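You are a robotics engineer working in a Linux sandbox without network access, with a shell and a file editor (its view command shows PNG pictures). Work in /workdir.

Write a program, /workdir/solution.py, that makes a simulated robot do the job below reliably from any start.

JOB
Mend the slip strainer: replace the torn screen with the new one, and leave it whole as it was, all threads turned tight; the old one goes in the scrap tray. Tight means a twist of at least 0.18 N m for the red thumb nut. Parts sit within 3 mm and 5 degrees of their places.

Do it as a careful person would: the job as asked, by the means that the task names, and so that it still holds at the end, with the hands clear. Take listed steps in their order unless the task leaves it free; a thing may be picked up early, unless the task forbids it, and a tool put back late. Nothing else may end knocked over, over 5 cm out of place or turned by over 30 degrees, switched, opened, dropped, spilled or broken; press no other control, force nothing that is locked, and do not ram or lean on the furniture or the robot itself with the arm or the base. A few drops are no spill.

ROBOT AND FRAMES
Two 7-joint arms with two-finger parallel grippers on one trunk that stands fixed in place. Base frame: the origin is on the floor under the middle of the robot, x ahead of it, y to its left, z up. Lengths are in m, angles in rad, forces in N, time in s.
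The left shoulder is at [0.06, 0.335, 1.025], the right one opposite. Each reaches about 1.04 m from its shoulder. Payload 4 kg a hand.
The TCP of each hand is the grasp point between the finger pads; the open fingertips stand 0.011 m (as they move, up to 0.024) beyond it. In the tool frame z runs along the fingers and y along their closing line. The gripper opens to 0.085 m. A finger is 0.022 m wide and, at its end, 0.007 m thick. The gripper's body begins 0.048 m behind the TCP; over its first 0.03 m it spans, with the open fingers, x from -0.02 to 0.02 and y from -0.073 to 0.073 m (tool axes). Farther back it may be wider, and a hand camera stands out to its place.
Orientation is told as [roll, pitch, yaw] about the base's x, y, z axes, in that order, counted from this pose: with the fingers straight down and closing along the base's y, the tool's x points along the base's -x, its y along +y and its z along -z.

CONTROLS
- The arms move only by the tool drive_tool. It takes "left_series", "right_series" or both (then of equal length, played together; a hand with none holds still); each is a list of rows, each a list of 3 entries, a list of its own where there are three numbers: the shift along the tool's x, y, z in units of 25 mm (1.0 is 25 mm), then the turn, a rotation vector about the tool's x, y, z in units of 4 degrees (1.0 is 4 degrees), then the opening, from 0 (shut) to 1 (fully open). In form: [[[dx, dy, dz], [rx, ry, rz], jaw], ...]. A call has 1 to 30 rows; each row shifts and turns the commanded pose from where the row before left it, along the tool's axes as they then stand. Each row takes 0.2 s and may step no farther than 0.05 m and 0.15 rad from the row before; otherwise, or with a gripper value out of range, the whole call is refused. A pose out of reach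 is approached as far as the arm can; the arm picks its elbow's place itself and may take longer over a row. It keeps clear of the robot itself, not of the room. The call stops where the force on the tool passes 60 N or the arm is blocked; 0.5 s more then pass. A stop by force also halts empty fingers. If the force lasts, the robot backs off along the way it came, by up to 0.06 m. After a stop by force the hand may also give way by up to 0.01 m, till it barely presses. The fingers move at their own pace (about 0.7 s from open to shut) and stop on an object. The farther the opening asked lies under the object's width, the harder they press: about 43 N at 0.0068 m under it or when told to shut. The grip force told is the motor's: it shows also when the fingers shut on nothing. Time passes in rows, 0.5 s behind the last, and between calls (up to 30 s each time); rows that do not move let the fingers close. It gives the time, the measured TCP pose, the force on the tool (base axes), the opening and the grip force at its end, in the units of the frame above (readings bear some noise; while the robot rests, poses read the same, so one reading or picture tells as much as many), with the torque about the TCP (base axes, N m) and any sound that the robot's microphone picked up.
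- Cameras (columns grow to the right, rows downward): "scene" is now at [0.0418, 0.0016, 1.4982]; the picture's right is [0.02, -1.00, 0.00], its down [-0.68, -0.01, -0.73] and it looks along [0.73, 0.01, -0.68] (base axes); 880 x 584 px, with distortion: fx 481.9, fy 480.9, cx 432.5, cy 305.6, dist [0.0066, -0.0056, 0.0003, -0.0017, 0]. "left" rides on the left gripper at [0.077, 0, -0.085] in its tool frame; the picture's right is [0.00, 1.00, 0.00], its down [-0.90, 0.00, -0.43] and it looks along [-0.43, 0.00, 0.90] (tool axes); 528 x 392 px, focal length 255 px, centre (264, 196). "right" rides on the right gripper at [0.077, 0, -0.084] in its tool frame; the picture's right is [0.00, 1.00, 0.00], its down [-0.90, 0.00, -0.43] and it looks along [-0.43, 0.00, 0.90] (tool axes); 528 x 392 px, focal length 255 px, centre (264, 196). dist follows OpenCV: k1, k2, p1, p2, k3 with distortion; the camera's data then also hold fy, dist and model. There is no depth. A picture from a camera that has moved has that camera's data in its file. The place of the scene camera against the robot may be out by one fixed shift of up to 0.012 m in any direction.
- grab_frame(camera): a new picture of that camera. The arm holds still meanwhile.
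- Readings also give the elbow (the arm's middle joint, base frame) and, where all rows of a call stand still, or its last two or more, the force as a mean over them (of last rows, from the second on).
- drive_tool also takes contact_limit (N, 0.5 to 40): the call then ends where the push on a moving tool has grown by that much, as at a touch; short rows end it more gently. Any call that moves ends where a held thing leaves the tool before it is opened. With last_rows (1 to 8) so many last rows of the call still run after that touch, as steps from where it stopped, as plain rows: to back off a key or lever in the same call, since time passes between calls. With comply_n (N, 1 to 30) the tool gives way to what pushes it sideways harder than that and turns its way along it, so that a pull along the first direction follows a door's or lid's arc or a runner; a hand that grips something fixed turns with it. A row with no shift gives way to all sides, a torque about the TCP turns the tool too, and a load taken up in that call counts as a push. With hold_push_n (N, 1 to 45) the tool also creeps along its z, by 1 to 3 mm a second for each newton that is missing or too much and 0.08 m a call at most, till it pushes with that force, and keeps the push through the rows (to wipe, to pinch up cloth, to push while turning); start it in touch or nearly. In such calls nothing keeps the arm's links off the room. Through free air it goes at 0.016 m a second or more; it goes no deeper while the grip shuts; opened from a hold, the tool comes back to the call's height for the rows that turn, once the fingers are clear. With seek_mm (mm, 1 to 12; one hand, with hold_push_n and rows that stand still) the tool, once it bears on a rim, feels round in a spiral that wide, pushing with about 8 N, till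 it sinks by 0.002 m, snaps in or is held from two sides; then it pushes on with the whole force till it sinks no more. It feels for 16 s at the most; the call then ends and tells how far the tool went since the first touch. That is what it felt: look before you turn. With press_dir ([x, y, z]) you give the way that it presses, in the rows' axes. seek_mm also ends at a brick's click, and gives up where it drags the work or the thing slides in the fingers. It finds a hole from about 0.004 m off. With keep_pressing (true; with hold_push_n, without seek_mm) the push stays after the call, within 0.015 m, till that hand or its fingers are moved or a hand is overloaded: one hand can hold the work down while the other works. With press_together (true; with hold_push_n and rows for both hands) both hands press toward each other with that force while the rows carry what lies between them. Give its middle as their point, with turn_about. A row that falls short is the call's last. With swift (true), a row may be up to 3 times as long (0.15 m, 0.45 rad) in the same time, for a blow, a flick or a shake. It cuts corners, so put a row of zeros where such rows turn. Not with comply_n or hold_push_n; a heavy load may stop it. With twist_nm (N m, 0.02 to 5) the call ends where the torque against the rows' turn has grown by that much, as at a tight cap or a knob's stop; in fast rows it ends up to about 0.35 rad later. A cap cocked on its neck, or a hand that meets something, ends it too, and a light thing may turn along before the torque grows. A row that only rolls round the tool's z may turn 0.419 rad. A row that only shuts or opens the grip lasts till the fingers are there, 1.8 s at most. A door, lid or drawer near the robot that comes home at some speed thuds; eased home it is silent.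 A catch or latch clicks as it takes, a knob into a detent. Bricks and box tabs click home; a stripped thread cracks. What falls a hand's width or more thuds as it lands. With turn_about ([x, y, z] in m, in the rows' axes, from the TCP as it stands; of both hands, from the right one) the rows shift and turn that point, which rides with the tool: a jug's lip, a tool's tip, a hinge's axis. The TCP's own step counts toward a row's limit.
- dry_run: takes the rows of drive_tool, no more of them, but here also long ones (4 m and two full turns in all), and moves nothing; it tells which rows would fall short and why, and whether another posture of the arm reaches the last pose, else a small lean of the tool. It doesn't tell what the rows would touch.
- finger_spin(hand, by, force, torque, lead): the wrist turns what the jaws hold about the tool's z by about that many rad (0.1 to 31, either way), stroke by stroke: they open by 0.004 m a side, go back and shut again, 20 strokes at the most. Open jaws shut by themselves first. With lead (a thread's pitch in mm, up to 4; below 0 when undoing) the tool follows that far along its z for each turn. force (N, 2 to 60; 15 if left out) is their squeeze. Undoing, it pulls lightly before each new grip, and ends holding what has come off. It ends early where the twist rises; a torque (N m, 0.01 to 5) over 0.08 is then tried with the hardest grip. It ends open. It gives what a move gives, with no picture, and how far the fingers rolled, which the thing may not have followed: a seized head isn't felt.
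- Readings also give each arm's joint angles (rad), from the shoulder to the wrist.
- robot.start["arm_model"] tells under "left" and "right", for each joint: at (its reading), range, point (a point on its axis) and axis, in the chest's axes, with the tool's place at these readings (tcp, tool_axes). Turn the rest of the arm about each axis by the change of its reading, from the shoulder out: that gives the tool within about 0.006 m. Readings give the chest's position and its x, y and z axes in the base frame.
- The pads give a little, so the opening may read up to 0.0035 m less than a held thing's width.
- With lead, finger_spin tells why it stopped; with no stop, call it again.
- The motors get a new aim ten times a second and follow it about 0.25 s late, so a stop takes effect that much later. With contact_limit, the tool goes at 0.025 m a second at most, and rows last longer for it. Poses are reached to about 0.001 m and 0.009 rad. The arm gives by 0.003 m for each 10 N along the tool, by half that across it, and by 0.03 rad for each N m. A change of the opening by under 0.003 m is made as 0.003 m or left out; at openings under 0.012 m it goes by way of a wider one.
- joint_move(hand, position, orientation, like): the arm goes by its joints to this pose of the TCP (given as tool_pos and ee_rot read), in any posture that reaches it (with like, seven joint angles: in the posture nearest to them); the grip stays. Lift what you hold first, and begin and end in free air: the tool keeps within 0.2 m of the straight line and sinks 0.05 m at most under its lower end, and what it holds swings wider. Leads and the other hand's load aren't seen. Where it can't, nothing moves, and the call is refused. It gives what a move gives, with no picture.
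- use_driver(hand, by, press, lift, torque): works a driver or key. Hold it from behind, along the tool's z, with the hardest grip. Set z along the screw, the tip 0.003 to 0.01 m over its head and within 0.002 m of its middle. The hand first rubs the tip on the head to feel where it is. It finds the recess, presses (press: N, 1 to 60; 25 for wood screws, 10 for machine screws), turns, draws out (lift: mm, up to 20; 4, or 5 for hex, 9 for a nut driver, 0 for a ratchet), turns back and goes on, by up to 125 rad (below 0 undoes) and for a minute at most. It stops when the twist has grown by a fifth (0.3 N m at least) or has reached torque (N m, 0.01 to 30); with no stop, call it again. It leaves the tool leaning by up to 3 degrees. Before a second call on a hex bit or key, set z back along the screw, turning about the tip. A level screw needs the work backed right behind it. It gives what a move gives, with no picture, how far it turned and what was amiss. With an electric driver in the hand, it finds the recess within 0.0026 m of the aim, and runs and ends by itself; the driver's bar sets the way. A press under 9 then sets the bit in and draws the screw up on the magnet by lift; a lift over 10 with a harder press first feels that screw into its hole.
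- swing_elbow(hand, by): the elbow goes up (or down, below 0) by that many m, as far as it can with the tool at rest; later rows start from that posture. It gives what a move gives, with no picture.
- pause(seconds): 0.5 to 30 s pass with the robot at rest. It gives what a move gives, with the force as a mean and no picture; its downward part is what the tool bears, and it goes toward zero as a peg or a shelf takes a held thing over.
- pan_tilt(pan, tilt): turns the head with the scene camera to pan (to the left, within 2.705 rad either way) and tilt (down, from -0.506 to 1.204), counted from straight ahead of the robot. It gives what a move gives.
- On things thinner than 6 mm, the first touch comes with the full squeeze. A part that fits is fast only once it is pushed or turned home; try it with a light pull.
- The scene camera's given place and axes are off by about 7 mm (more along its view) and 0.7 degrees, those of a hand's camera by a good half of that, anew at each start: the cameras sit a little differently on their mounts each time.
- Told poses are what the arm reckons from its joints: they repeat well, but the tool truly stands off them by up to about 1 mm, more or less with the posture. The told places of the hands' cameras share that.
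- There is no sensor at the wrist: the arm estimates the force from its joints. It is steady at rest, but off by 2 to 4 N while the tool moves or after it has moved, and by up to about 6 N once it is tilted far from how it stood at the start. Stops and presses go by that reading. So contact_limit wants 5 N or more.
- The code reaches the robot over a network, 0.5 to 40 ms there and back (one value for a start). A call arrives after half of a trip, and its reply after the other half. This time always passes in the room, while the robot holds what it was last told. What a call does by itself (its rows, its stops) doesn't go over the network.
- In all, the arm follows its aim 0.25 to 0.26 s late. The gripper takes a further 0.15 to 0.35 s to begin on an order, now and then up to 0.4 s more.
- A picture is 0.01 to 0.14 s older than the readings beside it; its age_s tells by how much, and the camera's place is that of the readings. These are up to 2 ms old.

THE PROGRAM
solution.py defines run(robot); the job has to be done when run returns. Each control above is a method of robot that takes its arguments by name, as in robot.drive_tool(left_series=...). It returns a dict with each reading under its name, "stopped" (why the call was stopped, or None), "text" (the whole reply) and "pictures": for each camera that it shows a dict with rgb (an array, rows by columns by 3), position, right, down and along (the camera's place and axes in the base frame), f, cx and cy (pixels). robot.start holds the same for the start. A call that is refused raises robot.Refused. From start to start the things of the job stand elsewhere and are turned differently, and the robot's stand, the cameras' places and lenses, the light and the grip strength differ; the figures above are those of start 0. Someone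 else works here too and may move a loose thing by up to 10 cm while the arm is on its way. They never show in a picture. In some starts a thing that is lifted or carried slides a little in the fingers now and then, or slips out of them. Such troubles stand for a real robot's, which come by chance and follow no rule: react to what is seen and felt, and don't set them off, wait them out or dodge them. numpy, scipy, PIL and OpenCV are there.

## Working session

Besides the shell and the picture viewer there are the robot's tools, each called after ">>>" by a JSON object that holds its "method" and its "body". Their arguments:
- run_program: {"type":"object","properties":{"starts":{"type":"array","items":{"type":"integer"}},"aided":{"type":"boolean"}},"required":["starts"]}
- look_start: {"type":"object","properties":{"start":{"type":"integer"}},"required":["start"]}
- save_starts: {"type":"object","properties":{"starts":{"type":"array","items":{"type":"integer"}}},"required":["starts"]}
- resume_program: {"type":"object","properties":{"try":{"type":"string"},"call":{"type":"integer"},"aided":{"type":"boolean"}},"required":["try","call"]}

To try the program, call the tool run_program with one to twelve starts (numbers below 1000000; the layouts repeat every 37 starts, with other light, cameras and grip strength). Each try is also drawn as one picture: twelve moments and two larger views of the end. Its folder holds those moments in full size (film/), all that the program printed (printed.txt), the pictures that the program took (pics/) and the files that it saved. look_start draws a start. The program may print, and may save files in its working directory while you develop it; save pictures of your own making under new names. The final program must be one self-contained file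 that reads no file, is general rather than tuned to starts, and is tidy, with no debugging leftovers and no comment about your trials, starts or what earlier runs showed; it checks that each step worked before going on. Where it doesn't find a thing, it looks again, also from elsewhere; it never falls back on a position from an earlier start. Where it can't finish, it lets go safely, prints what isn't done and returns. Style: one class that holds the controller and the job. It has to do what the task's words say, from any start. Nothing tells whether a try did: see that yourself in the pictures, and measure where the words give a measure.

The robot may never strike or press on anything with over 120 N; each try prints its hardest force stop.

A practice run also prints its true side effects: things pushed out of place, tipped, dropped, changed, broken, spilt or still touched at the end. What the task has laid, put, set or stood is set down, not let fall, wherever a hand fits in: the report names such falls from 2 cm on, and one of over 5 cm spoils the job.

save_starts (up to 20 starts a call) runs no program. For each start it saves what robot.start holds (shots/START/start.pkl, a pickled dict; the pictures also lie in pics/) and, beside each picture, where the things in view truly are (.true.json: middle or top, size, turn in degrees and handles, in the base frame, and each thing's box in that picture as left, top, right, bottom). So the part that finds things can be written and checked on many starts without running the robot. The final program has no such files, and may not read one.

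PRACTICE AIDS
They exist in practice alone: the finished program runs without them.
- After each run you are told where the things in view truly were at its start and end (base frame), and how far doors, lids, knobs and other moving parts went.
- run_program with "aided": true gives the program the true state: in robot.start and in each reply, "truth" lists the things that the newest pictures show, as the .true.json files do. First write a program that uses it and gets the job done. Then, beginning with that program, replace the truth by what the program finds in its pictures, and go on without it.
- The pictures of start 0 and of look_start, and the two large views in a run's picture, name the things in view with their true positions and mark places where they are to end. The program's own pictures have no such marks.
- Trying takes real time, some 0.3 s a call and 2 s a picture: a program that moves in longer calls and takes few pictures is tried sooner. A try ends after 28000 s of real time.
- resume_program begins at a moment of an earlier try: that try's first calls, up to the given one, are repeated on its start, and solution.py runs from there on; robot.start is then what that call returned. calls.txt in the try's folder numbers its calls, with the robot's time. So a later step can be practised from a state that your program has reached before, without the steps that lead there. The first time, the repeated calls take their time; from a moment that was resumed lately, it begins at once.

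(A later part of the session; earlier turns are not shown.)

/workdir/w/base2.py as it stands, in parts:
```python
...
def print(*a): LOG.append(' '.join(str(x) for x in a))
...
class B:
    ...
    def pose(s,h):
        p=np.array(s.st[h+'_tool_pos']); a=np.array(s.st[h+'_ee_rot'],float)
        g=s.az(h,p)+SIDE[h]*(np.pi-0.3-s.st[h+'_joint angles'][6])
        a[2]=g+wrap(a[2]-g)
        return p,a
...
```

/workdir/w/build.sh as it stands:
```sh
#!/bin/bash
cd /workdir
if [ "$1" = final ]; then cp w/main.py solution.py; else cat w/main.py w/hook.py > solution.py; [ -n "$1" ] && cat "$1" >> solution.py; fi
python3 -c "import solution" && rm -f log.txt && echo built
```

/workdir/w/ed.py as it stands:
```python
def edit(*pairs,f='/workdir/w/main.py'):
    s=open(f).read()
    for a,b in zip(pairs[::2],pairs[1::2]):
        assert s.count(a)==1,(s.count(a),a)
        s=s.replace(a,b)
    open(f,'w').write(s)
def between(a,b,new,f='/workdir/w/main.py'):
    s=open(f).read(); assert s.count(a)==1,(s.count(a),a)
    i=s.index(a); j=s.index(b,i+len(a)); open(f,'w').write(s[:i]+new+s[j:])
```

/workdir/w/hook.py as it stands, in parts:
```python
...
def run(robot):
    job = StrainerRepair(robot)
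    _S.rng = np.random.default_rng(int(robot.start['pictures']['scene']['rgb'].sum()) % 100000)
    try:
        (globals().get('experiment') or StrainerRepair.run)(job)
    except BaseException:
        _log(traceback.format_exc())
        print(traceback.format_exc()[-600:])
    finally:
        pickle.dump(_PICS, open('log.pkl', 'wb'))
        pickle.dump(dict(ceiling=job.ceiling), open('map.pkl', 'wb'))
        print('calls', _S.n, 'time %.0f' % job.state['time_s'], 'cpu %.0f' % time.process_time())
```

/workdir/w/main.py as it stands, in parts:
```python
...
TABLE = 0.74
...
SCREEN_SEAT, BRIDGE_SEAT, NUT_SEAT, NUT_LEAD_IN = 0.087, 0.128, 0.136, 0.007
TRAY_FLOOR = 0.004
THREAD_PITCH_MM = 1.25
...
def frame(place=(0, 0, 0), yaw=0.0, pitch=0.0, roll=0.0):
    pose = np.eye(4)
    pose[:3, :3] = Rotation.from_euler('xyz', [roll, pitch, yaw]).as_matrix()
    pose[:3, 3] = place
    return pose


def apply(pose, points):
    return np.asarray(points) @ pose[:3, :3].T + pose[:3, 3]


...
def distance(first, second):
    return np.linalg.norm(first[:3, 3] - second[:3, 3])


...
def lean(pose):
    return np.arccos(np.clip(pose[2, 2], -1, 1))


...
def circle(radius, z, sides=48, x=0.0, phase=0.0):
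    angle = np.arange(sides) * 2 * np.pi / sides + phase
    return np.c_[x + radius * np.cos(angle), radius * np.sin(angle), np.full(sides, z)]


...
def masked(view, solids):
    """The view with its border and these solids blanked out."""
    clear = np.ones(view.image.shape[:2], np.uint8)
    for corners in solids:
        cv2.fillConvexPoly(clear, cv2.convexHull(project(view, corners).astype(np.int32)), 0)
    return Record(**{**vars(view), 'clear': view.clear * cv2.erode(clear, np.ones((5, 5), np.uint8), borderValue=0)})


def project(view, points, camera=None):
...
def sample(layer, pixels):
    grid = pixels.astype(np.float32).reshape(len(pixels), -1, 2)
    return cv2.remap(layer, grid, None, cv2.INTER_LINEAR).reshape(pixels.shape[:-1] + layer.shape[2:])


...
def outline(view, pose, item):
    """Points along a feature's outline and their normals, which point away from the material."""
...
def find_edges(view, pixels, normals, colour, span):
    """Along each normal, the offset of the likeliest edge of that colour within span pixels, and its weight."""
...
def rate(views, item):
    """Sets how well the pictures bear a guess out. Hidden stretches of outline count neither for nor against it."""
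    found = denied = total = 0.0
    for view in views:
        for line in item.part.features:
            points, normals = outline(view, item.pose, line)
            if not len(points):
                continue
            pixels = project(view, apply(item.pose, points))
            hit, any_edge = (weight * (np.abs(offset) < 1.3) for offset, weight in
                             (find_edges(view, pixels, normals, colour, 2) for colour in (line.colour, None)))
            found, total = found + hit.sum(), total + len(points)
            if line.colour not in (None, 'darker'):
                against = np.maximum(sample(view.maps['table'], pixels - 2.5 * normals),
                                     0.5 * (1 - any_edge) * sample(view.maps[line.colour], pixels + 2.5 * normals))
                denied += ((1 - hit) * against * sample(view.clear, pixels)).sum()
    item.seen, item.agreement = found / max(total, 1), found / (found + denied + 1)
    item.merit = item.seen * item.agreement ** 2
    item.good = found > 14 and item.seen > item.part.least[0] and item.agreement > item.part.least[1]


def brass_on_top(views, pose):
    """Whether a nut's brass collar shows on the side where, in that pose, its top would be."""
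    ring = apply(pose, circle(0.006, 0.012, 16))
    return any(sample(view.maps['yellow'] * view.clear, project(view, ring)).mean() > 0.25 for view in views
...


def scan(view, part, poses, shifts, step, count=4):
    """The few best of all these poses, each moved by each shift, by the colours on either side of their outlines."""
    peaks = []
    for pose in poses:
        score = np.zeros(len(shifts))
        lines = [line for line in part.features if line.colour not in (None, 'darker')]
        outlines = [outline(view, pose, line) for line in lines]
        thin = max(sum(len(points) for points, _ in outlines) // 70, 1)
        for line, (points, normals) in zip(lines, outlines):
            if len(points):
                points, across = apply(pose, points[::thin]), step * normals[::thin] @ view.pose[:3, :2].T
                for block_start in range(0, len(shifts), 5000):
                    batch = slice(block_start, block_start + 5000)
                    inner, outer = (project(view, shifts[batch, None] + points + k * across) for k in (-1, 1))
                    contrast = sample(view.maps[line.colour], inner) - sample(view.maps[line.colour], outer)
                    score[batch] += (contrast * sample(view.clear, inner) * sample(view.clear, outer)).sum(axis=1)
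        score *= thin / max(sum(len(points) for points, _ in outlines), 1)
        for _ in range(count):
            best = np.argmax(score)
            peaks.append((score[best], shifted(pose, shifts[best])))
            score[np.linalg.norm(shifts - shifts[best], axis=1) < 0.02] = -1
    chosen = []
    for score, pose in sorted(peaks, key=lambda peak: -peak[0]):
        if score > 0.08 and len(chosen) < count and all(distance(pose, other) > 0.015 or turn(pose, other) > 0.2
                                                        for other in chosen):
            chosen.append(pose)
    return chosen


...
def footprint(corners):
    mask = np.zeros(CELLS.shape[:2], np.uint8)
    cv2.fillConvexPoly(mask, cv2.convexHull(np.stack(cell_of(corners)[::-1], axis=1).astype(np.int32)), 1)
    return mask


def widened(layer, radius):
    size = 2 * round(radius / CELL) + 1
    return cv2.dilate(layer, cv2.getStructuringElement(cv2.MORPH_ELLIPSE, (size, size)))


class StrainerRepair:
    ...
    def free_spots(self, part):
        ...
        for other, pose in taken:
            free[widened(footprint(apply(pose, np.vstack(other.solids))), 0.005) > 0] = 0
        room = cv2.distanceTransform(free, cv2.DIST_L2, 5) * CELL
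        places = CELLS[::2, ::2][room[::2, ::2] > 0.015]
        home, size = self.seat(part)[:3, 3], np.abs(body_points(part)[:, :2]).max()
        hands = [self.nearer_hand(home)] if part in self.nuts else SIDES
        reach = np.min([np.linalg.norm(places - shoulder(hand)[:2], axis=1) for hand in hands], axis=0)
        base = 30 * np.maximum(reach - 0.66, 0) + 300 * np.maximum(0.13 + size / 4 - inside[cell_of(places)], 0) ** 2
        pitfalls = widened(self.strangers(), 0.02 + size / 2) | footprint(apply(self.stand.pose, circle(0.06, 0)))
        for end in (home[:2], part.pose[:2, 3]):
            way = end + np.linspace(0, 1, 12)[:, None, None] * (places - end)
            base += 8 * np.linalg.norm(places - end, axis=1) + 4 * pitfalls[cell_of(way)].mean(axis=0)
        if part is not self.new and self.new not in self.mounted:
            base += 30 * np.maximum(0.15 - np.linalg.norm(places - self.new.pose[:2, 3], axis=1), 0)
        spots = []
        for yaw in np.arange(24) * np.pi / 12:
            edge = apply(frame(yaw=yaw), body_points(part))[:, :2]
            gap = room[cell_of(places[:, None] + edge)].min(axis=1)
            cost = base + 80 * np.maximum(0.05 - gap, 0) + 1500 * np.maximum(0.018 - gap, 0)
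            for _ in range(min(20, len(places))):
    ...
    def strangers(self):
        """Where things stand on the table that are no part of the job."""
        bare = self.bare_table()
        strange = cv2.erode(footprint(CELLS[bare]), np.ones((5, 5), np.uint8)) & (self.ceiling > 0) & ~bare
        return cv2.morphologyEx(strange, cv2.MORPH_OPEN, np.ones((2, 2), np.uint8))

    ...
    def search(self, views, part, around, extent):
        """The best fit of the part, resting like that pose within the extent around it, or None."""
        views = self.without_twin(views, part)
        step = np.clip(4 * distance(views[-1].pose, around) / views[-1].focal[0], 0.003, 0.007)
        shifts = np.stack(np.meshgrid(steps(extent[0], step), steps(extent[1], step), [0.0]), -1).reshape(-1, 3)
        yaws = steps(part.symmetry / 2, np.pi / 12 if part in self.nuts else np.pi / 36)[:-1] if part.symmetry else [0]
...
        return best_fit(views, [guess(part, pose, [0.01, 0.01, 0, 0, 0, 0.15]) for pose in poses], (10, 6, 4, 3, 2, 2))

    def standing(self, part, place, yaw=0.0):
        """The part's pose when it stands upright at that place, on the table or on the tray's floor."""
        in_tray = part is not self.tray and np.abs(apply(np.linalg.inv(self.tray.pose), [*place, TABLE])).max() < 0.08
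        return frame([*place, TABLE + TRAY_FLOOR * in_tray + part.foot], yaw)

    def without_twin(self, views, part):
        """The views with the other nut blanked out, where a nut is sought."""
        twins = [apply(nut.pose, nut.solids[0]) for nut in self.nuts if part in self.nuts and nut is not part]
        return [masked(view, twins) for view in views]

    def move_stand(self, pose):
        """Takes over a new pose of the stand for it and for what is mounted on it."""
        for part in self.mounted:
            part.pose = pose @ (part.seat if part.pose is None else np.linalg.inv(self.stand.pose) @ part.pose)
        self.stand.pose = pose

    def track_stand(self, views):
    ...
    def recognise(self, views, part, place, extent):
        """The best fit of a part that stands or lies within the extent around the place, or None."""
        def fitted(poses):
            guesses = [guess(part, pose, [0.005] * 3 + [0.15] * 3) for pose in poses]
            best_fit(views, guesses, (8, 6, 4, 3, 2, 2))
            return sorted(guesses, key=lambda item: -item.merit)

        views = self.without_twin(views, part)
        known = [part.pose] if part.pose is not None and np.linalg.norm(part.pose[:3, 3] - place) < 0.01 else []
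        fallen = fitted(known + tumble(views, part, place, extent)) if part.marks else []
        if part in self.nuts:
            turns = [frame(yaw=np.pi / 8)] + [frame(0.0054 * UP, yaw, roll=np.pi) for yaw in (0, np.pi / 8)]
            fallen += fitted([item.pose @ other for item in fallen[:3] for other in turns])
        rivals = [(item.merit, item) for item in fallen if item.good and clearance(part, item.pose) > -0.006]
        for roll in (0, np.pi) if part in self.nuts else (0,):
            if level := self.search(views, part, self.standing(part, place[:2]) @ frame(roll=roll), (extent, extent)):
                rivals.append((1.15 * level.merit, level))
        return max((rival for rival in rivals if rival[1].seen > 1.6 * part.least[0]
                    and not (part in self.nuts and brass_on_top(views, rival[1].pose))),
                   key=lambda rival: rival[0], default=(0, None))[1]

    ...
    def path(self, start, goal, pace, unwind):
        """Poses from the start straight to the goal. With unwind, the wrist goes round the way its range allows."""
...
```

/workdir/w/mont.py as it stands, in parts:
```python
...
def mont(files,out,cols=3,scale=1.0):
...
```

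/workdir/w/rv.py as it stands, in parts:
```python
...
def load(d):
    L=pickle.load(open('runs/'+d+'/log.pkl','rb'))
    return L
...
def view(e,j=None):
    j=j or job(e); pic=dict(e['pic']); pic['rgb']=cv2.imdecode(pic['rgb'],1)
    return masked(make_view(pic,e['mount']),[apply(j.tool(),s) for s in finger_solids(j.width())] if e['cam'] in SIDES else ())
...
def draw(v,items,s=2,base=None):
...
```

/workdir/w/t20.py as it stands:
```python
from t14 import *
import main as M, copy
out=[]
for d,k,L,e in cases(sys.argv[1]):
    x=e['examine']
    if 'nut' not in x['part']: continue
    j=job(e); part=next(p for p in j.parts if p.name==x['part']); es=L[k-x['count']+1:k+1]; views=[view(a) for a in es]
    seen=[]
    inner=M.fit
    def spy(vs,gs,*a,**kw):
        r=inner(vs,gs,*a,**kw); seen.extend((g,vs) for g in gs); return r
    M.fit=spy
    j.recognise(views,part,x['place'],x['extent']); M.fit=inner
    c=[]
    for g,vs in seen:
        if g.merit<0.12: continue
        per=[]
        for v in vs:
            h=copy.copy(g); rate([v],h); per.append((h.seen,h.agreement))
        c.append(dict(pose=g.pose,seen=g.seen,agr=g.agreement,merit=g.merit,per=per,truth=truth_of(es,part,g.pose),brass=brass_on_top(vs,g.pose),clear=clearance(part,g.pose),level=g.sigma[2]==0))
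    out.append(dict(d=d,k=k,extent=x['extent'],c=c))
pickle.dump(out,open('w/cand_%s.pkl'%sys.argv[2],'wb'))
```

```bash
cd /workdir; while pgrep -f t20.py >/dev/null; do sleep 5; done; cat w/o1.txt w/o2.txt; cat > w/t21.py <<'EOF'
import pickle,numpy as np,sys
sys.path.insert(0,'w')
from main import *
C=pickle.load(open('w/cand_a.pkl','rb'))+pickle.load(open('w/cand_b.pkl','rb'))
def ok(c): return c['seen']>0.33 and c['agr']>0.89 and c['clear']>-0.006 and not c['brass']
for x in C:
    true=lambda c:c['truth'][0] is not None and c['truth'][0]<4 and abs(np.degrees(lean(c['pose']))-c['truth'][1])<15
    near=lambda c:c['truth'][0] is not None and c['truth'][0]<15
    f=lambda c:'s%.2f a%.2f [%s]%s%s'%(c['seen'],c['agr'],' '.join('%.2f/%.2f'%p for p in c['per']),' B' if c['brass'] else '',' L' if c['level'] else '')
    T=max((c for c in x['c'] if true(c)),key=lambda c:c['merit'],default=None)
    N=max((c for c in x['c'] if near(c) and not true(c) and ok(c)),key=lambda c:c['merit'],default=None)
    F=max((c for c in x['c'] if not near(c) and ok(c)),key=lambda c:c['merit'],default=None)
    if (T and (T['seen']<0.66 or T['brass'] or not ok(T))) or F or (N and (not T or N['merit']>T['merit'])):
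        print(x['d'][:3],x['d'][-4:],x['k'],x['extent'],'T',T and f(T),'| N',N and f(N)+' l%.0f/%s'%(np.degrees(lean(N['pose'])),N['truth'][1]),'| F',F and f(F))
EOF
python3 w/t21.py
```

```text
020 1026 37 0.17 T None | N None | F s0.37 a0.96 [0.43/0.96 0.31/0.91 0.38/0.94]
020 1026 65 0.17 T None | N None | F s0.35 a0.96 [0.38/0.96 0.40/0.96 0.26/0.87]
020 1026 71 0.17 T None | N None | F s0.43 a0.95 [0.55/0.94 0.51/0.94 0.21/0.90]
020 1028 17 0.17 T None | N s0.50 a0.99 [0.60/0.98 0.22/0.91 0.66/0.98] L l180/159 | F None
020 1030 28 0.17 T None | N None | F s0.34 a0.99 [0.33/0.96 0.34/0.97 0.35/0.96]
020 1031 22 0.17 T None | N None | F s0.33 a0.94 [0.17/0.93 0.40/0.86 0.44/0.97]
020 1031 25 0.03 T None | N None | F s0.34 a0.97 [0.44/0.97 0.44/0.98 0.10/0.75]
020 1031 37 0.17 T None | N None | F s0.39 a0.91 [0.52/0.97 0.42/0.90 0.24/0.78]
020 1031 43 0.17 T None | N None | F s0.43 a0.97 [0.55/0.98 0.50/0.97 0.22/0.85]
020 1031 46 0.03 T None | N None | F s0.35 a0.97 [0.35/0.96 0.37/0.96 0.32/0.92]
020 1031 80 0.17 T None | N None | F s0.39 a0.94 [0.48/0.97 0.42/0.92 0.27/0.87]
020 1031 83 0.03 T None | N None | F s0.37 a0.98 [0.42/0.98 0.38/0.97 0.28/0.93]
020 1031 86 0.17 T None | N None | F s0.36 a0.96 [0.45/0.96 0.41/0.96 0.23/0.86]
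020 1031 89 0.03 T None | N None | F s0.38 a0.97 [0.42/0.94 0.38/0.97 0.31/0.95]
020 1031 93 0.17 T None | N None | F s0.40 a0.96 [0.47/0.97 0.41/0.97 0.31/0.87]
020 1031 96 0.03 T None | N None | F s0.38 a0.99 [0.39/0.98 0.38/0.97 0.38/0.97]
020 1031 100 0.17 T None | N None | F s0.35 a0.95 [0.42/0.96 0.36/0.94 0.26/0.87]
020 1031 103 0.03 T None | N None | F s0.39 a0.97 [0.43/0.96 0.40/0.97 0.32/0.94]
020 1031 106 0.17 T None | N None | F s0.35 a0.97 [0.37/0.95 0.41/0.96 0.27/0.93]
020 1031 109 0.03 T None | N None | F s0.37 a0.99 [0.37/0.97 0.38/0.98 0.34/0.95]
020 1031 112 0.17 T None | N None | F s0.35 a0.97 [0.39/0.97 0.42/0.96 0.26/0.89]
020 1031 115 0.03 T None | N None | F s0.36 a0.98 [0.39/0.98 0.35/0.97 0.35/0.94]
020 1031 118 0.17 T None | N None | F s0.36 a0.96 [0.39/0.92 0.36/0.97 0.32/0.94]
020 1031 121 0.03 T None | N None | F s0.35 a0.97 [0.37/0.96 0.36/0.97 0.32/0.91]
020 1031 124 0.17 T None | N None | F s0.41 a0.96 [0.55/0.96 0.48/0.97 0.20/0.83]
020 1031 127 0.03 T None | N None | F s0.36 a0.98 [0.36/0.97 0.38/0.97 0.34/0.94]
020 1031 130 0.17 T None | N None | F s0.36 a0.96 [0.40/0.93 0.40/0.93 0.26/0.95]
020 1031 133 0.03 T None | N None | F s0.37 a0.97 [0.40/0.95 0.37/0.96 0.34/0.95]
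020 1031 137 0.17 T None | N None | F s0.38 a0.96 [0.45/0.94 0.45/0.95 0.24/0.91]
020 1031 140 0.03 T None | N None | F s0.38 a0.98 [0.40/0.97 0.38/0.96 0.35/0.96]
020 1031 143 0.17 T None | N None | F s0.36 a0.97 [0.37/0.94 0.42/0.97 0.31/0.94]
020 1031 146 0.03 T None | N None | F s0.38 a0.98 [0.44/0.98 0.35/0.96 0.32/0.95]
020 1031 149 0.17 T None | N None | F s0.37 a0.94 [0.45/0.94 0.37/0.93 0.28/0.89]
020 1031 152 0.03 T None | N None | F s0.39 a0.96 [0.41/0.95 0.39/0.97 0.34/0.93]
020 1031 155 0.17 T None | N None | F s0.38 a0.95 [0.53/0.96 0.35/0.91 0.26/0.91]
020 1031 158 0.03 T None | N None | F s0.37 a0.98 [0.43/0.98 0.35/0.96 0.31/0.93]
020 1031 161 0.17 T None | N None | F s0.42 a0.95 [0.58/0.95 0.41/0.92 0.26/0.90]
020 1031 164 0.03 T None | N None | F s0.37 a0.97 [0.39/0.98 0.38/0.96 0.33/0.91]
020 1031 167 0.17 T None | N None | F s0.37 a0.96 [0.48/0.95 0.43/0.96 0.22/0.87]
020 1031 170 0.03 T None | N None | F s0.38 a0.98 [0.44/0.98 0.36/0.96 0.32/0.93]
020 1031 173 0.17 T None | N None | F s0.37 a0.97 [0.41/0.94 0.40/0.97 0.31/0.95]
020 1031 176 0.03 T None | N None | F s0.36 a0.98 [0.37/0.97 0.36/0.97 0.35/0.95]
020 1031 179 0.17 T None | N None | F s0.38 a0.97 [0.43/0.94 0.43/0.97 0.26/0.94]
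020 1031 182 0.03 T None | N None | F s0.38 a0.97 [0.42/0.98 0.37/0.94 0.30/0.94]
020 1031 185 0.17 T None | N None | F s0.35 a0.96 [0.39/0.97 0.41/0.96 0.25/0.87]
020 1031 188 0.03 T None | N None | F s0.38 a0.98 [0.40/0.95 0.38/0.97 0.32/0.96]
020 1031 191 0.17 T None | N None | F s0.39 a0.97 [0.42/0.97 0.44/0.96 0.30/0.92]
020 1031 194 0.03 T None | N None | F s0.40 a0.99 [0.44/0.98 0.39/0.97 0.33/0.96]
020 1031 197 0.17 T None | N None | F s0.37 a0.97 [0.43/0.94 0.42/0.97 0.25/0.94]
020 1031 200 0.03 T None | N None | F s0.37 a0.98 [0.38/0.97 0.38/0.98 0.34/0.91]
020 1031 203 0.17 T None | N None | F s0.35 a0.98 [0.37/0.97 0.42/0.97 0.27/0.91]
020 1031 206 0.03 T None | N None | F s0.37 a0.97 [0.38/0.95 0.39/0.98 0.33/0.95]
020 1031 209 0.17 T None | N None | F s0.35 a0.96 [0.40/0.97 0.37/0.93 0.28/0.92]
020 1031 212 0.03 T None | N None | F s0.36 a0.97 [0.38/0.97 0.36/0.96 0.32/0.93]
020 1031 215 0.17 T None | N None | F s0.38 a0.95 [0.42/0.95 0.43/0.93 0.27/0.90]
020 1031 218 0.03 T None | N None | F s0.38 a0.98 [0.40/0.96 0.37/0.97 0.37/0.95]
020 1031 221 0.17 T None | N None | F s0.39 a0.94 [0.57/0.96 0.35/0.92 0.25/0.86]
020 1031 224 0.03 T None | N None | F s0.35 a0.97 [0.33/0.94 0.37/0.97 0.36/0.95]
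020 1031 227 0.17 T None | N None | F s0.36 a0.96 [0.39/0.95 0.41/0.93 0.26/0.94]
020 1031 230 0.03 T None | N None | F s0.36 a0.98 [0.39/0.97 0.34/0.97 0.34/0.96]
020 1031 233 0.17 T None | N None | F s0.37 a0.94 [0.44/0.95 0.42/0.92 0.26/0.89]
020 1031 236 0.03 T None | N None | F s0.38 a0.98 [0.40/0.97 0.37/0.97 0.34/0.95]
020 1031 239 0.17 T None | N None | F s0.40 a0.97 [0.55/0.97 0.40/0.94 0.25/0.94]
020 1031 242 0.03 T None | N None | F s0.37 a0.97 [0.40/0.97 0.37/0.96 0.31/0.93]
020 1031 245 0.17 T None | N None | F s0.37 a0.96 [0.40/0.94 0.41/0.95 0.29/0.94]
020 1031 248 0.03 T None | N None | F s0.37 a0.98 [0.35/0.95 0.38/0.98 0.38/0.97]
020 1031 251 0.17 T None | N None | F s0.37 a0.97 [0.45/0.96 0.42/0.95 0.23/0.91]
020 1031 254 0.03 T None | N None | F s0.36 a0.99 [0.36/0.98 0.36/0.97 0.35/0.95]
020 1031 257 0.17 T None | N None | F s0.34 a0.97 [0.42/0.94 0.36/0.96 0.24/0.93]
020 1031 260 0.03 T None | N None | F s0.39 a0.98 [0.42/0.98 0.39/0.96 0.32/0.94]
020 1031 263 0.17 T None | N None | F s0.36 a0.97 [0.41/0.97 0.40/0.95 0.28/0.93]
020 1031 266 0.03 T None | N None | F s0.36 a0.98 [0.38/0.98 0.36/0.96 0.33/0.95]
020 1032 16 0.17 T None | N s0.43 a0.97 [0.69/0.98 0.16/0.79 0.35/0.96] L l180/157 | F None
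020 1034 29 0.17 T s0.73 a0.99 [0.56/0.96 0.99/0.99 0.56/0.97] L | N None | F s0.35 a0.99 [0.36/0.97 0.38/0.96 0.32/0.96]
021 1036 46 0.17 T s0.67 a0.99 [0.50/0.97 0.78/0.98 0.70/0.98] B | N None | F s0.42 a0.94 [0.43/0.87 0.32/0.91 0.54/0.97] L
021 1036 49 0.17 T s0.37 a0.99 [0.52/0.97 0.00/0.00 0.70/0.98] | N s0.36 a0.98 [0.53/0.97 0.00/0.00 0.68/0.97] l99/90 | F None
021 1036 58 0.17 T s0.44 a0.98 [0.53/0.96 0.27/0.95 0.53/0.97] B | N None | F None
021 1036 70 0.17 T None | N None | F s0.39 a0.91 [0.57/0.95 0.38/0.92 0.19/0.73]
021 1037 41 0.17 T s0.47 a0.99 [0.00/0.00 0.78/0.98 0.88/0.98] | N None | F None
021 1038 25 0.17 T s0.60 a0.99 [0.36/0.96 0.64/0.98 0.80/0.98] L | N None | F None
021 1038 61 0.17 T None | N s0.34 a0.91 [0.06/0.37 0.50/0.97 0.46/0.97] l134/0 | F None
021 1039 34 0.17 T None | N None | F s0.43 a0.98 [0.35/0.96 0.47/0.97 0.50/0.95]
021 1039 46 0.17 T None | N None | F s0.34 a0.99 [0.22/0.95 0.39/0.96 0.42/0.97]
021 1040 25 0.17 T s0.55 a0.99 [0.34/0.96 0.50/0.97 0.79/0.98] L | N None | F None
021 1040 28 0.03 T s0.42 a0.96 [0.29/0.97 0.00/0.01 0.96/0.99] | N None | F None
021 1040 31 0.17 T s0.53 a0.99 [0.53/0.97 0.68/0.98 0.37/0.96] L | N s0.75 a0.99 [0.61/0.98 0.90/0.99 0.66/0.98] l11/180 | F None
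021 1040 34 0.03 T s0.44 a0.95 [0.32/0.97 0.00/0.00 0.99/0.99] | N None | F None
021 1040 37 0.17 T s0.43 a0.98 [0.45/0.97 0.36/0.94 0.47/0.97] L | N None | F None
021 1040 40 0.03 T s0.44 a0.97 [0.30/0.97 0.00/0.02 0.99/0.99] | N s0.41 a0.97 [0.21/0.95 0.00/0.04 0.98/0.99] l177/180 | F None
021 1040 43 0.17 T None | N None | F s0.36 a0.97 [0.40/0.94 0.35/0.98 0.35/0.93]
021 1041 26 0.17 T s0.66 a0.99 [0.56/0.97 0.67/0.98 0.75/0.98] | N s0.44 a0.90 [0.31/0.71 0.43/0.96 0.57/0.94] L l180/145 | F None
021 1041 29 0.03 T s0.58 a0.99 [0.27/0.96 0.72/0.98 0.79/0.99] | N s0.55 a0.99 [0.40/0.98 0.56/0.98 0.70/0.99] L l0/145 | F None
021 1041 86 0.03 T s0.52 a0.99 [0.66/0.98 0.15/0.95 0.84/0.99] | N s0.45 a0.95 [0.46/0.88 0.24/0.96 0.71/0.98] l97/82 | F None
021 1041 92 0.17 T s0.45 a0.99 [0.78/0.98 0.54/0.98 0.00/0.00] | N s0.37 a0.99 [0.60/0.97 0.49/0.98 0.00/0.00] l81/82 | F None
021 1041 110 0.17 T None | N None | F s0.39 a0.97 [0.37/0.96 0.37/0.93 0.45/0.95]
```

```bash
cd /workdir; cat > w/t22.py <<'EOF'
from t14 import *
ims=[]
for a in sys.argv[1:]:
    d,k=a.split(':'); k=int(k); L=load(d); e=L[k]; es=L[k-2:k+1]
    ts=[t for x in es for t in x['truth'] if t['name'].startswith('red thumb') and t['centre'][2]<0.86]
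    P=np.array(min(ts,key=lambda t:np.linalg.norm(np.array(t['centre'])-e['examine']['place']))['centre'])
    for x in es:
        v=view(x); c=project(v,P[None])[0].astype(int); s=5; r=30
        b=draw(v,[],s); y=draw(v,[],s,base=np.dstack([v.maps['yellow'],v.maps['wood'],v.maps['red']])*255)
        sl=(slice(max(c[1]-r,0)*s,(c[1]+r)*s),slice(max(c[0]-r,0)*s,(c[0]+r)*s))
        ims+=[i if i.size else np.zeros((10,10,3),np.uint8) for i in (b[sl],y[sl])]
mont(ims,'w/a.png',6)
EOF
python3 w/t22.py 021_start1040:31 021_start1041:29 021_start1036:46 021_start1038:61
```

```text
(no output)
```

View /workdir/w/a.png

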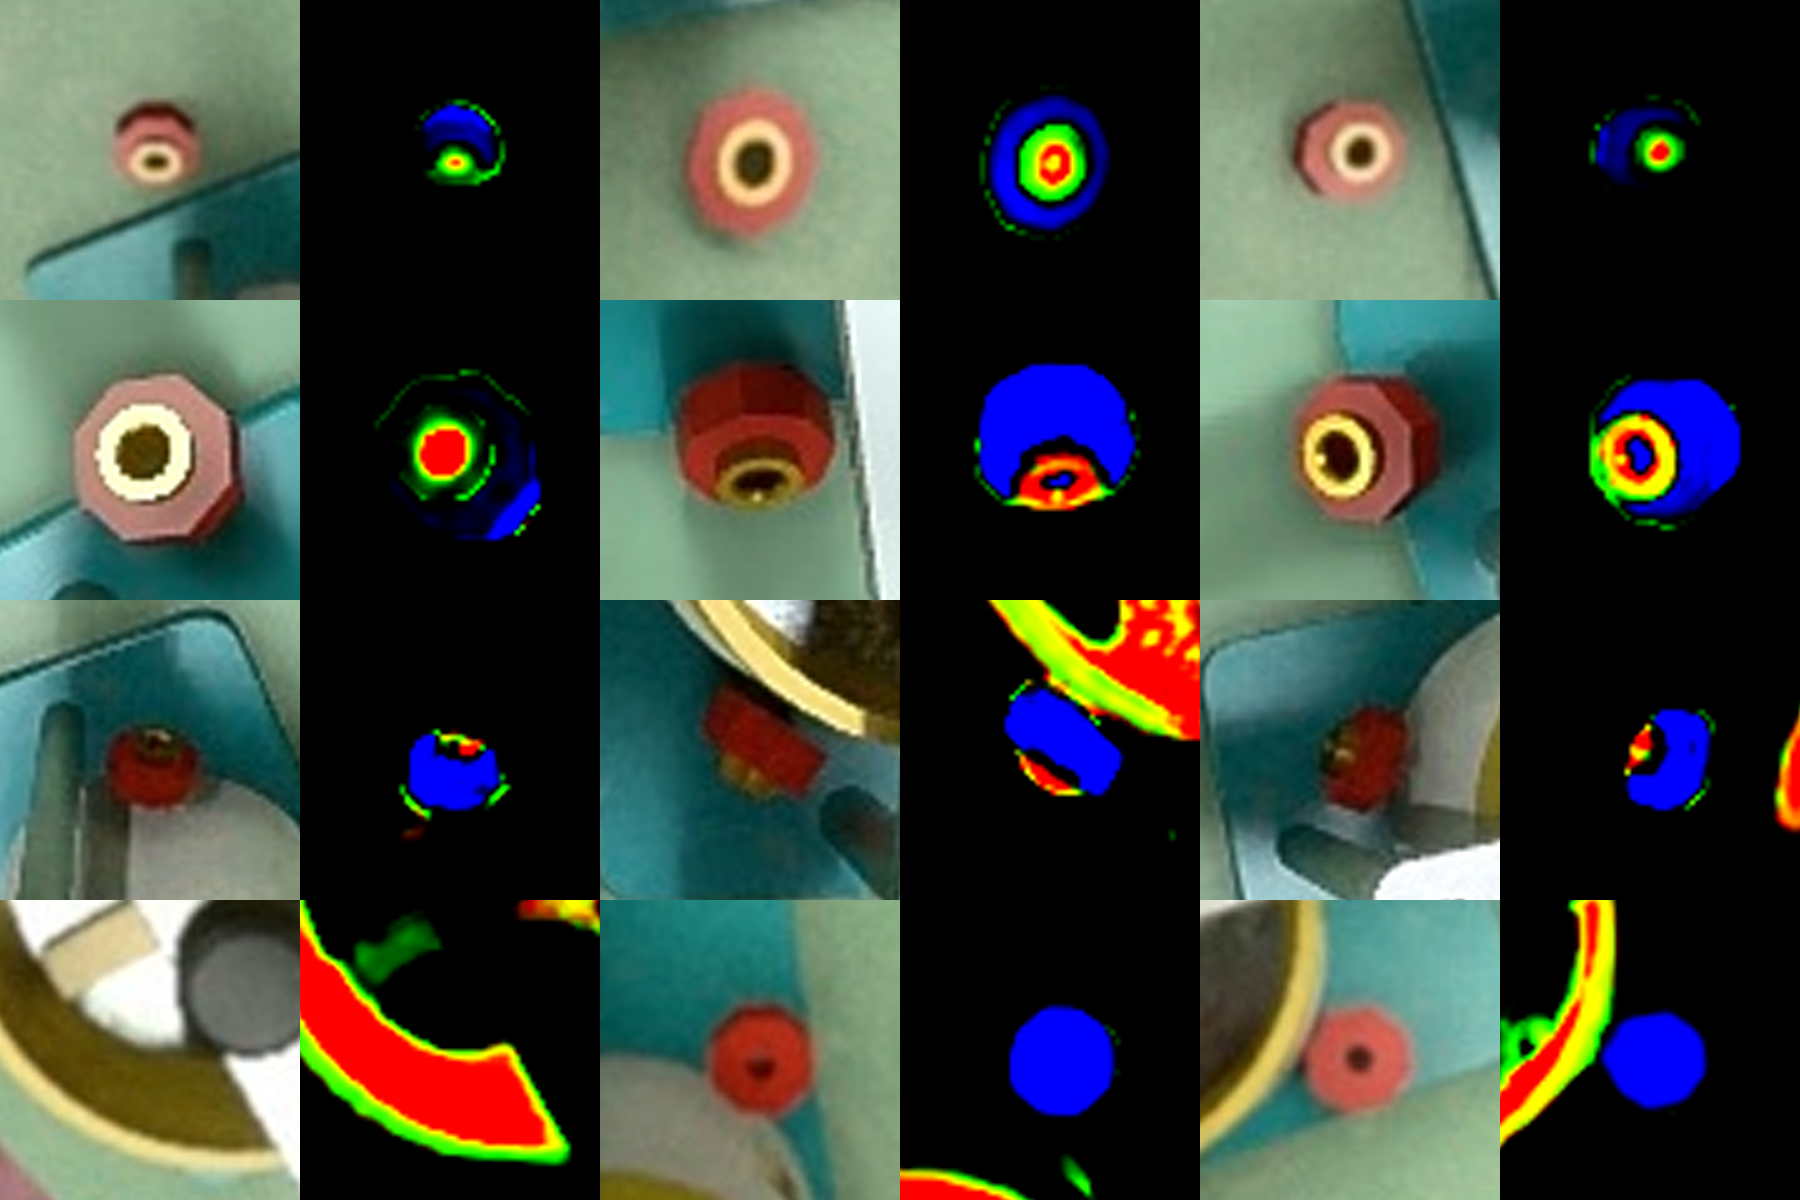

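```bash
cd /workdir/w && python3 - <<'EOF'
from ed import *
between('def brass_on_top(','def scan(','''def brass_on_top(views, pose):
    """Whether a nut's brass collar shows on the side where, in that pose, its top would be."""
    def brass(view, radius):
        pixels = project(view, apply(pose, circle(radius, 0.011, 16)))
        return sample(np.maximum(view.maps['yellow'], view.maps['wood']) * view.clear, pixels).mean()

    return any((brass(view, 0.003) + brass(view, 0.006)) / 2 - brass(view, 0.014) > 0.22 for view in views
               if pose[:3, 2] @ (view.pose - pose)[:3, 3] > -0.2 * distance(view.pose, pose))


''')
between('    found = denied = total = 0.0\n','def brass_on_top(','''    found, total, denied = np.zeros(len(views)), np.full(len(views), 1e-6), 0.0
    for v, view in enumerate(views):
        for line in item.part.features:
            points, normals = outline(view, item.pose, line)
            if not len(points):
                continue
            pixels = project(view, apply(item.pose, points))
            hit, any_edge = (weight * (np.abs(offset) < 1.3) for offset, weight in
                             (find_edges(view, pixels, normals, colour, 2) for colour in (line.colour, None)))
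            found[v] += hit.sum()
            total[v] += len(points)
            if line.colour not in (None, 'darker'):
                against = np.maximum(sample(view.maps['table'], pixels - 2.5 * normals),
                                     0.5 * (1 - any_edge) * sample(view.maps[line.colour], pixels + 2.5 * normals))
                denied += ((1 - hit) * against * sample(view.clear, pixels)).sum()
    item.seen, item.best_seen = found.sum() / total.sum(), (found / total).max()
    item.agreement = found.sum() / (found.sum() + denied + 1)
    item.merit = item.seen * item.agreement ** 2
    item.good = found.sum() > 14 and item.seen > item.part.least[0] and item.agreement > item.part.least[1]


''')
edit('rival[1].seen > 1.6 * part.least[0]','rival[1].best_seen > 1.85 * part.least[0]')
between('    def standing(self','    def move_stand(','''    def standing(self, part, place, yaw=0.0):
        """The part's pose when it stands upright at that place: on the table, in the tray or on the stand's plate."""
        def over(base, *half_sizes):
            return (np.abs(apply(np.linalg.inv(base.pose), [*place, TABLE])[:2]) < half_sizes).all()

        if part in self.nuts and over(self.stand, 0.104, 0.064):
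            return frame([*place, TABLE + PLATE_TOP + part.foot], yaw)
        in_tray = part is not self.tray and over(self.tray, 0.08, 0.08)
        return frame([*place, TABLE + TRAY_FLOOR * in_tray + part.foot], yaw)

    def without_lookalikes(self, views, part):
        """The views in which to seek a part: for a nut, the other red things are blanked out."""
        others = [other for other in self.nuts + [self.tray] if part in self.nuts and other is not part]
        return [masked(view, [apply(other.pose, np.vstack(other.solids)) for other in others]) for view in views]

''')
s=open('main.py').read().replace('without_twin','without_lookalikes'); open('main.py','w').write(s)
edit('TRAY_FLOOR = 0.004','PLATE_TOP, TRAY_FLOOR = 0.008, 0.004')
edit('''        pitfalls = widened(self.strangers(), 0.02 + size / 2) | footprint(apply(self.stand.pose, circle(0.06, 0)))
''','''        pitfalls = widened(self.strangers(), 0.02 + size / 2) | footprint(apply(self.stand.pose, circle(0.06, 0)))
        if part in self.nuts:
            pitfalls |= footprint(apply(self.tray.pose, self.tray.solids[0]))
''')
EOF
cd /workdir; sed -i 's/without_twin/without_lookalikes/' w/t19.py; sed -i "s/per=per,/per=per,best=g.best_seen,/" w/t20.py; sed -i "s/def ok(c): return /def ok(c): return c['best']>0.61 and /" w/t21.py
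(OMP_NUM_THREADS=1 python3 w/t20.py '020_start10[02]*' a > w/o1.txt 2>&1 &) ; (OMP_NUM_THREADS=1 python3 w/t20.py '021_*' b > w/o2.txt 2>&1 &); sleep 2;  while pgrep -f t20.py >/dev/null; do sleep 5; done; cat w/o1.txt w/o2.txt; python3 w/t21.py
```

```text
020 1028 17 0.17 T None | N s0.50 a0.99 [0.60/0.98 0.22/0.91 0.66/0.98] L l180/159 | F None
021 1036 49 0.17 T s0.38 a0.99 [0.57/0.97 0.00/0.00 0.69/0.98] | N None | F None
021 1036 58 0.17 T s0.44 a0.98 [0.49/0.94 0.39/0.96 0.46/0.96] | N None | F None
021 1037 41 0.17 T s0.47 a0.99 [0.00/0.00 0.81/0.98 0.86/0.98] | N s0.44 a0.99 [0.00/0.00 0.79/0.97 0.77/0.98] l142/162 | F None
021 1038 25 0.17 T s0.60 a0.99 [0.36/0.96 0.64/0.98 0.80/0.98] L | N None | F None
021 1038 58 0.17 T s0.65 a0.99 [0.04/0.78 0.96/0.99 0.96/0.99] B L | N s0.52 a0.99 [0.07/0.84 0.76/0.98 0.69/0.98] l38/0 | F None
021 1038 61 0.17 T s0.66 a0.99 [0.05/0.82 0.94/0.99 0.98/0.99] B L | N s0.52 a0.99 [0.07/0.83 0.74/0.98 0.71/0.98] l39/0 | F None
021 1040 25 0.17 T s0.55 a0.99 [0.34/0.96 0.50/0.97 0.79/0.98] L | N None | F None
021 1040 28 0.03 T s0.42 a0.96 [0.29/0.97 0.00/0.01 0.96/0.99] | N None | F None
021 1040 31 0.17 T s0.53 a0.99 [0.53/0.97 0.68/0.98 0.37/0.96] L | N None | F None
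021 1040 34 0.03 T s0.44 a0.95 [0.32/0.97 0.00/0.00 0.99/0.99] | N None | F None
021 1040 40 0.03 T s0.44 a0.97 [0.30/0.97 0.00/0.02 0.99/0.99] | N s0.41 a0.97 [0.21/0.95 0.00/0.04 0.98/0.99] l177/180 | F None
021 1041 26 0.17 T s0.66 a0.99 [0.55/0.97 0.68/0.98 0.74/0.98] | N None | F None
021 1041 29 0.03 T s0.58 a0.99 [0.27/0.96 0.72/0.98 0.79/0.99] | N None | F None
021 1041 86 0.03 T s0.52 a0.99 [0.66/0.98 0.15/0.95 0.84/0.99] | N s0.45 a0.95 [0.46/0.88 0.24/0.96 0.71/0.98] l97/82 | F None
021 1041 92 0.17 T s0.45 a0.99 [0.77/0.98 0.56/0.98 0.00/0.00] | N s0.43 a0.99 [0.75/0.98 0.53/0.97 0.00/0.00] l79/82 | F None
```

```bash
cd /workdir/w && python3 - <<'EOF'
from ed import *
between('def brass_on_top(','def scan(','''def brass_on_top(views, item):
    """Whether a nut's brass collar shows on the side where, by this guess, its top would be."""
    def brass(view, radius):
        pixels = project(view, apply(item.pose, circle(radius, 0.011, 16)))
        return sample(np.maximum(view.maps['yellow'], view.maps['wood']) * view.clear, pixels).mean()

    return any((brass(view, 0.003) + brass(view, 0.006)) / 2 - brass(view, 0.014) > 0.22
               for view, share in zip(views, item.shares)
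               if share > 0.3 and item.pose[:3, 2] @ (view.pose - item.pose)[:3, 3] > -0.2 * distance(view.pose, item.pose))


''')
edit('item.seen, item.best_seen = found.sum() / total.sum(), (found / total).max()','item.seen, item.shares = found.sum() / total.sum(), found / total',
'rival[1].best_seen >','rival[1].shares.max() >','brass_on_top(views, rival[1].pose)','brass_on_top(views, rival[1])')
EOF
cd /workdir; sed -i "s/best=g.best_seen/best=g.shares.max()/; s/brass_on_top(vs,g.pose)/brass_on_top(vs,g)/" w/t20.py; (OMP_NUM_THREADS=1 python3 w/t14.py '021_*' | grep -v none | cut -c1-100 > w/o1.txt &); OMP_NUM_THREADS=1 python3 w/t14.py '020_*' 6 7 28 29 53 54 55 56 57 58 59 60 156 165 177 178| cut -c1-100; while pgrep -f t14.py >/dev/null; do sleep 3; done; cat w/o1.txt
```

```text
6 020_start1002 139 first  0.17 seen 0.81 agr 0.99 lean 180 | err 0.7 tilt 180 | 0.87 - - 0.54 1.00
7 020_start1002 142 first  0.03 seen 0.83 agr 1.00 lean 180 | err 0.6 tilt 180 | 0.80 - - 0.80 0.98
28 020_start1026 48 second 0.17 seen 0.89 agr 1.00 lean 0 | err 0.7 tilt 0 | 0.77 0.96 1.00 - -
29 020_start1026 51 second 0.03 seen 0.92 agr 1.00 lean 0 | err 0.8 tilt 0 | 0.84 0.98 1.00 - -
53 020_start1028 20 first  0.03 seen 0.78 agr 1.00 lean 161 | err 1.2 tilt 159 | 0.79 - - 0.71 0.90
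54 020_start1028 28 second 0.17 seen 0.95 agr 1.00 lean 0 | err 0.8 tilt 0 | 0.93 0.96 1.00 - -
55 020_start1028 31 second 0.03 seen 0.84 agr 1.00 lean 0 | err 1.0 tilt 0 | 0.71 0.94 1.00 - -
56 020_start1028 45 first  0.17 seen 0.85 agr 0.99 lean 180 | err 0.7 tilt 180 | 0.69 - - 1.00 1.00
57 020_start1028 48 first  0.17 none
58 020_start1028 51 first  0.03 seen 0.86 agr 1.00 lean 180 | err 1.2 tilt 180 | 0.84 - - 0.86 0.94
59 020_start1029 16 first  0.17 seen 0.73 agr 0.99 lean 91 | err 2.4 tilt 90 | 0.84 1.00 0.32 0.74 0
60 020_start1029 19 first  0.03 seen 0.70 agr 1.00 lean 88 | err 1.7 tilt 90 | 0.80 0.73 0.39 0.50 0
156 020_start1032 19 first  0.03 seen 0.82 agr 1.00 lean 158 | err 0.9 tilt 157 | 0.87 - - 0.64 0.98
165 020_start1032 144 first  0.17 seen 0.89 agr 0.99 lean 180 | err 0.4 tilt 180 | 0.78 - - 1.00 1.0
177 020_start1034 29 second 0.17 none
178 020_start1034 32 second 0.03 seen 0.78 agr 1.00 lean 180 | err 1.3 tilt 180 | 0.89 - - 0.80 0.95
0 021_start1036 26 first  0.17 seen 0.89 agr 1.00 lean 0 | err 0.6 tilt 0 | 0.75 0.99 1.00 - -
1 021_start1036 29 first  0.03 seen 0.83 agr 1.00 lean 0 | err 0.6 tilt 0 | 0.68 0.93 1.00 - -
2 021_start1036 36 first  0.17 seen 0.98 agr 1.00 lean 0 | err 2.1 tilt 0 | 1.00 0.94 1.00 - -
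3 021_start1036 39 first  0.03 seen 0.95 agr 1.00 lean 0 | err 0.8 tilt 0 | 0.95 0.93 1.00 - -
4 021_start1036 46 first  0.17 seen 0.69 agr 0.99 lean 94 | err 0.9 tilt 90 | 0.84 - - 0.70 0.38
5 021_start1036 49 first  0.17 seen 0.38 agr 0.99 lean 98 | err 1.6 tilt 90 | 0.41 - - 0.31 0.39
15 021_start1037 25 first  0.17 seen 0.99 agr 1.00 lean 0 | err 0.8 tilt 0 | 0.98 1.00 1.00 - -
16 021_start1037 28 first  0.03 seen 0.94 agr 1.00 lean 0 | err 0.8 tilt 0 | 0.87 0.99 1.00 - -
19 021_start1037 41 first  0.17 seen 0.47 agr 0.99 lean 159 | err 2.1 tilt 162 | 0.37 - - 0.51 0.67
28 021_start1038 25 first  0.17 seen 0.59 agr 0.99 lean 180 | err 1.5 tilt 180 | 0.46 - - 0.45 1.00
29 021_start1038 28 first  0.03 seen 0.68 agr 1.00 lean 180 | err 1.0 tilt 180 | 0.65 - - 0.62 0.86
30 021_start1038 49 first  0.17 seen 0.98 agr 1.00 lean 4 | err 0.9 tilt 0 | 0.96 1.00 1.00 - -
31 021_start1038 52 first  0.03 seen 0.93 agr 1.00 lean 0 | err 0.3 tilt 0 | 0.89 0.96 1.00 - -
32 021_start1038 58 first  0.17 seen 0.65 agr 0.99 lean 0 | err 1.2 tilt 0 | 0.63 0.68 0.64 - -
33 021_start1038 61 first  0.17 seen 0.65 agr 0.99 lean 0 | err 1.1 tilt 0 | 0.63 0.71 0.59 - -
54 021_start1040 25 first  0.17 seen 0.53 agr 0.99 lean 180 | err 1.1 tilt 180 | 0.42 - - 0.33 0.98
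55 021_start1040 28 first  0.03 seen 0.43 agr 0.94 lean 180 | err 0.6 tilt 180 | 0.42 - - 0.33 0.66
56 021_start1040 31 first  0.17 seen 0.53 agr 0.99 lean 180 | err 2.0 tilt 180 | 0.54 - - 0.15 1.00
57 021_start1040 34 first  0.03 seen 0.45 agr 0.95 lean 180 | err 0.7 tilt 180 | 0.43 - - 0.35 0.66
59 021_start1040 40 first  0.03 seen 0.45 agr 0.95 lean 180 | err 0.7 tilt 180 | 0.43 - - 0.35 0.66
68 021_start1041 26 first  0.17 seen 0.66 agr 0.99 lean 146 | err 0.9 tilt 145 | 0.49 - - 0.66 1.00
69 021_start1041 29 first  0.03 seen 0.58 agr 0.99 lean 146 | err 1.2 tilt 145 | 0.55 - - 0.38 1.00
70 021_start1041 51 first  0.17 seen 0.97 agr 1.00 lean 0 | err 1.2 tilt 0 | 0.94 0.99 1.00 - -
71 021_start1041 54 first  0.03 seen 0.92 agr 1.00 lean 0 | err 1.2 tilt 0 | 0.86 0.96 1.00 - -
72 021_start1041 59 first  0.17 seen 0.95 agr 1.00 lean 0 | err 1.2 tilt 0 | 0.96 0.97 0.92 - -
73 021_start1041 62 first  0.03 seen 0.95 agr 1.00 lean 0 | err 0.8 tilt 0 | 0.90 0.99 1.00 - -
74 021_start1041 67 first  0.17 seen 0.97 agr 1.00 lean 0 | err 1.4 tilt 0 | 0.93 0.99 1.00 - -
75 021_start1041 70 first  0.03 seen 0.95 agr 1.00 lean 0 | err 0.8 tilt 0 | 0.90 0.99 1.00 - -
78 021_start1041 83 first  0.17 seen 0.70 agr 0.99 lean 81 | err 1.4 tilt 82 | 0.88 0.76 0.22 - -
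79 021_start1041 86 first  0.03 seen 0.52 agr 0.99 lean 83 | err 0.4 tilt 82 | 0.52 0.64 0.22 0.56 0
81 021_start1041 92 first  0.17 seen 0.45 agr 0.99 lean 75 | err 3.6 tilt 82 | 0.49 0.72 0.27 0.36 0
```

```bash
cd /workdir/w && python3 - <<'EOF'
from ed import *
edit('''        poses = scan(views[-1], part, [around @ frame(yaw=yaw) for yaw in yaws], shifts, step)
''','''        poses = [pose for view in views for pose in scan(view, part, [around @ frame(yaw=k) for k in yaws], shifts, step)]
''')
EOF
cd /workdir; python3 w/t14.py '020_start1034' 0 6 7 | cut -c1-100;  python3 w/t14.py '020_start1028' | cut -c1-100; python3 w/t22.py 020_start1034:29
```

```text
0 020_start1034 26 second 0.17 seen 0.42 agr 0.99 lean 180 | err 8.0 tilt 180 | 0.48 - - 0.50 0.55
6 020_start1034 71 new sc 0.03 seen 0.83 agr 1.00 lean 5 | err 0.6 tilt 5 | 0.78 0.70 0.95 0.87
7 020_start1034 95 second 0.17 seen 0.70 agr 0.99 lean 180 | err 0.3 tilt 180 | 0.57 - - 0.91 1.00
0 020_start1028 17 first  0.17 seen 0.50 agr 0.99 lean 180 | err 5.0 tilt 159 | 0.30 - - 0.60 0.81
1 020_start1028 20 first  0.03 seen 0.78 agr 1.00 lean 161 | err 1.2 tilt 159 | 0.79 - - 0.71 0.90
2 020_start1028 28 second 0.17 seen 0.99 agr 1.00 lean 0 | err 0.8 tilt 0 | 0.98 1.00 1.00 - -
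3 020_start1028 31 second 0.03 seen 0.84 agr 1.00 lean 0 | err 1.0 tilt 0 | 0.71 0.94 1.00 - -
4 020_start1028 45 first  0.17 seen 0.85 agr 0.99 lean 180 | err 0.7 tilt 180 | 0.69 - - 1.00 1.00
5 020_start1028 48 first  0.17 seen 0.46 agr 0.99 lean 180 | err 8.3 tilt 180 | 0.42 - - 0.53 0.46
6 020_start1028 51 first  0.03 seen 0.87 agr 1.00 lean 180 | err 1.2 tilt 180 | 0.84 - - 0.86 0.96
```

```bash
cd /workdir; sed -i 's/traceback.format_exc()\[-600:\]/traceback.format_exc()[-100:]/' w/hook.py; w/build.sh w/exp2.py
```

```text
built
```

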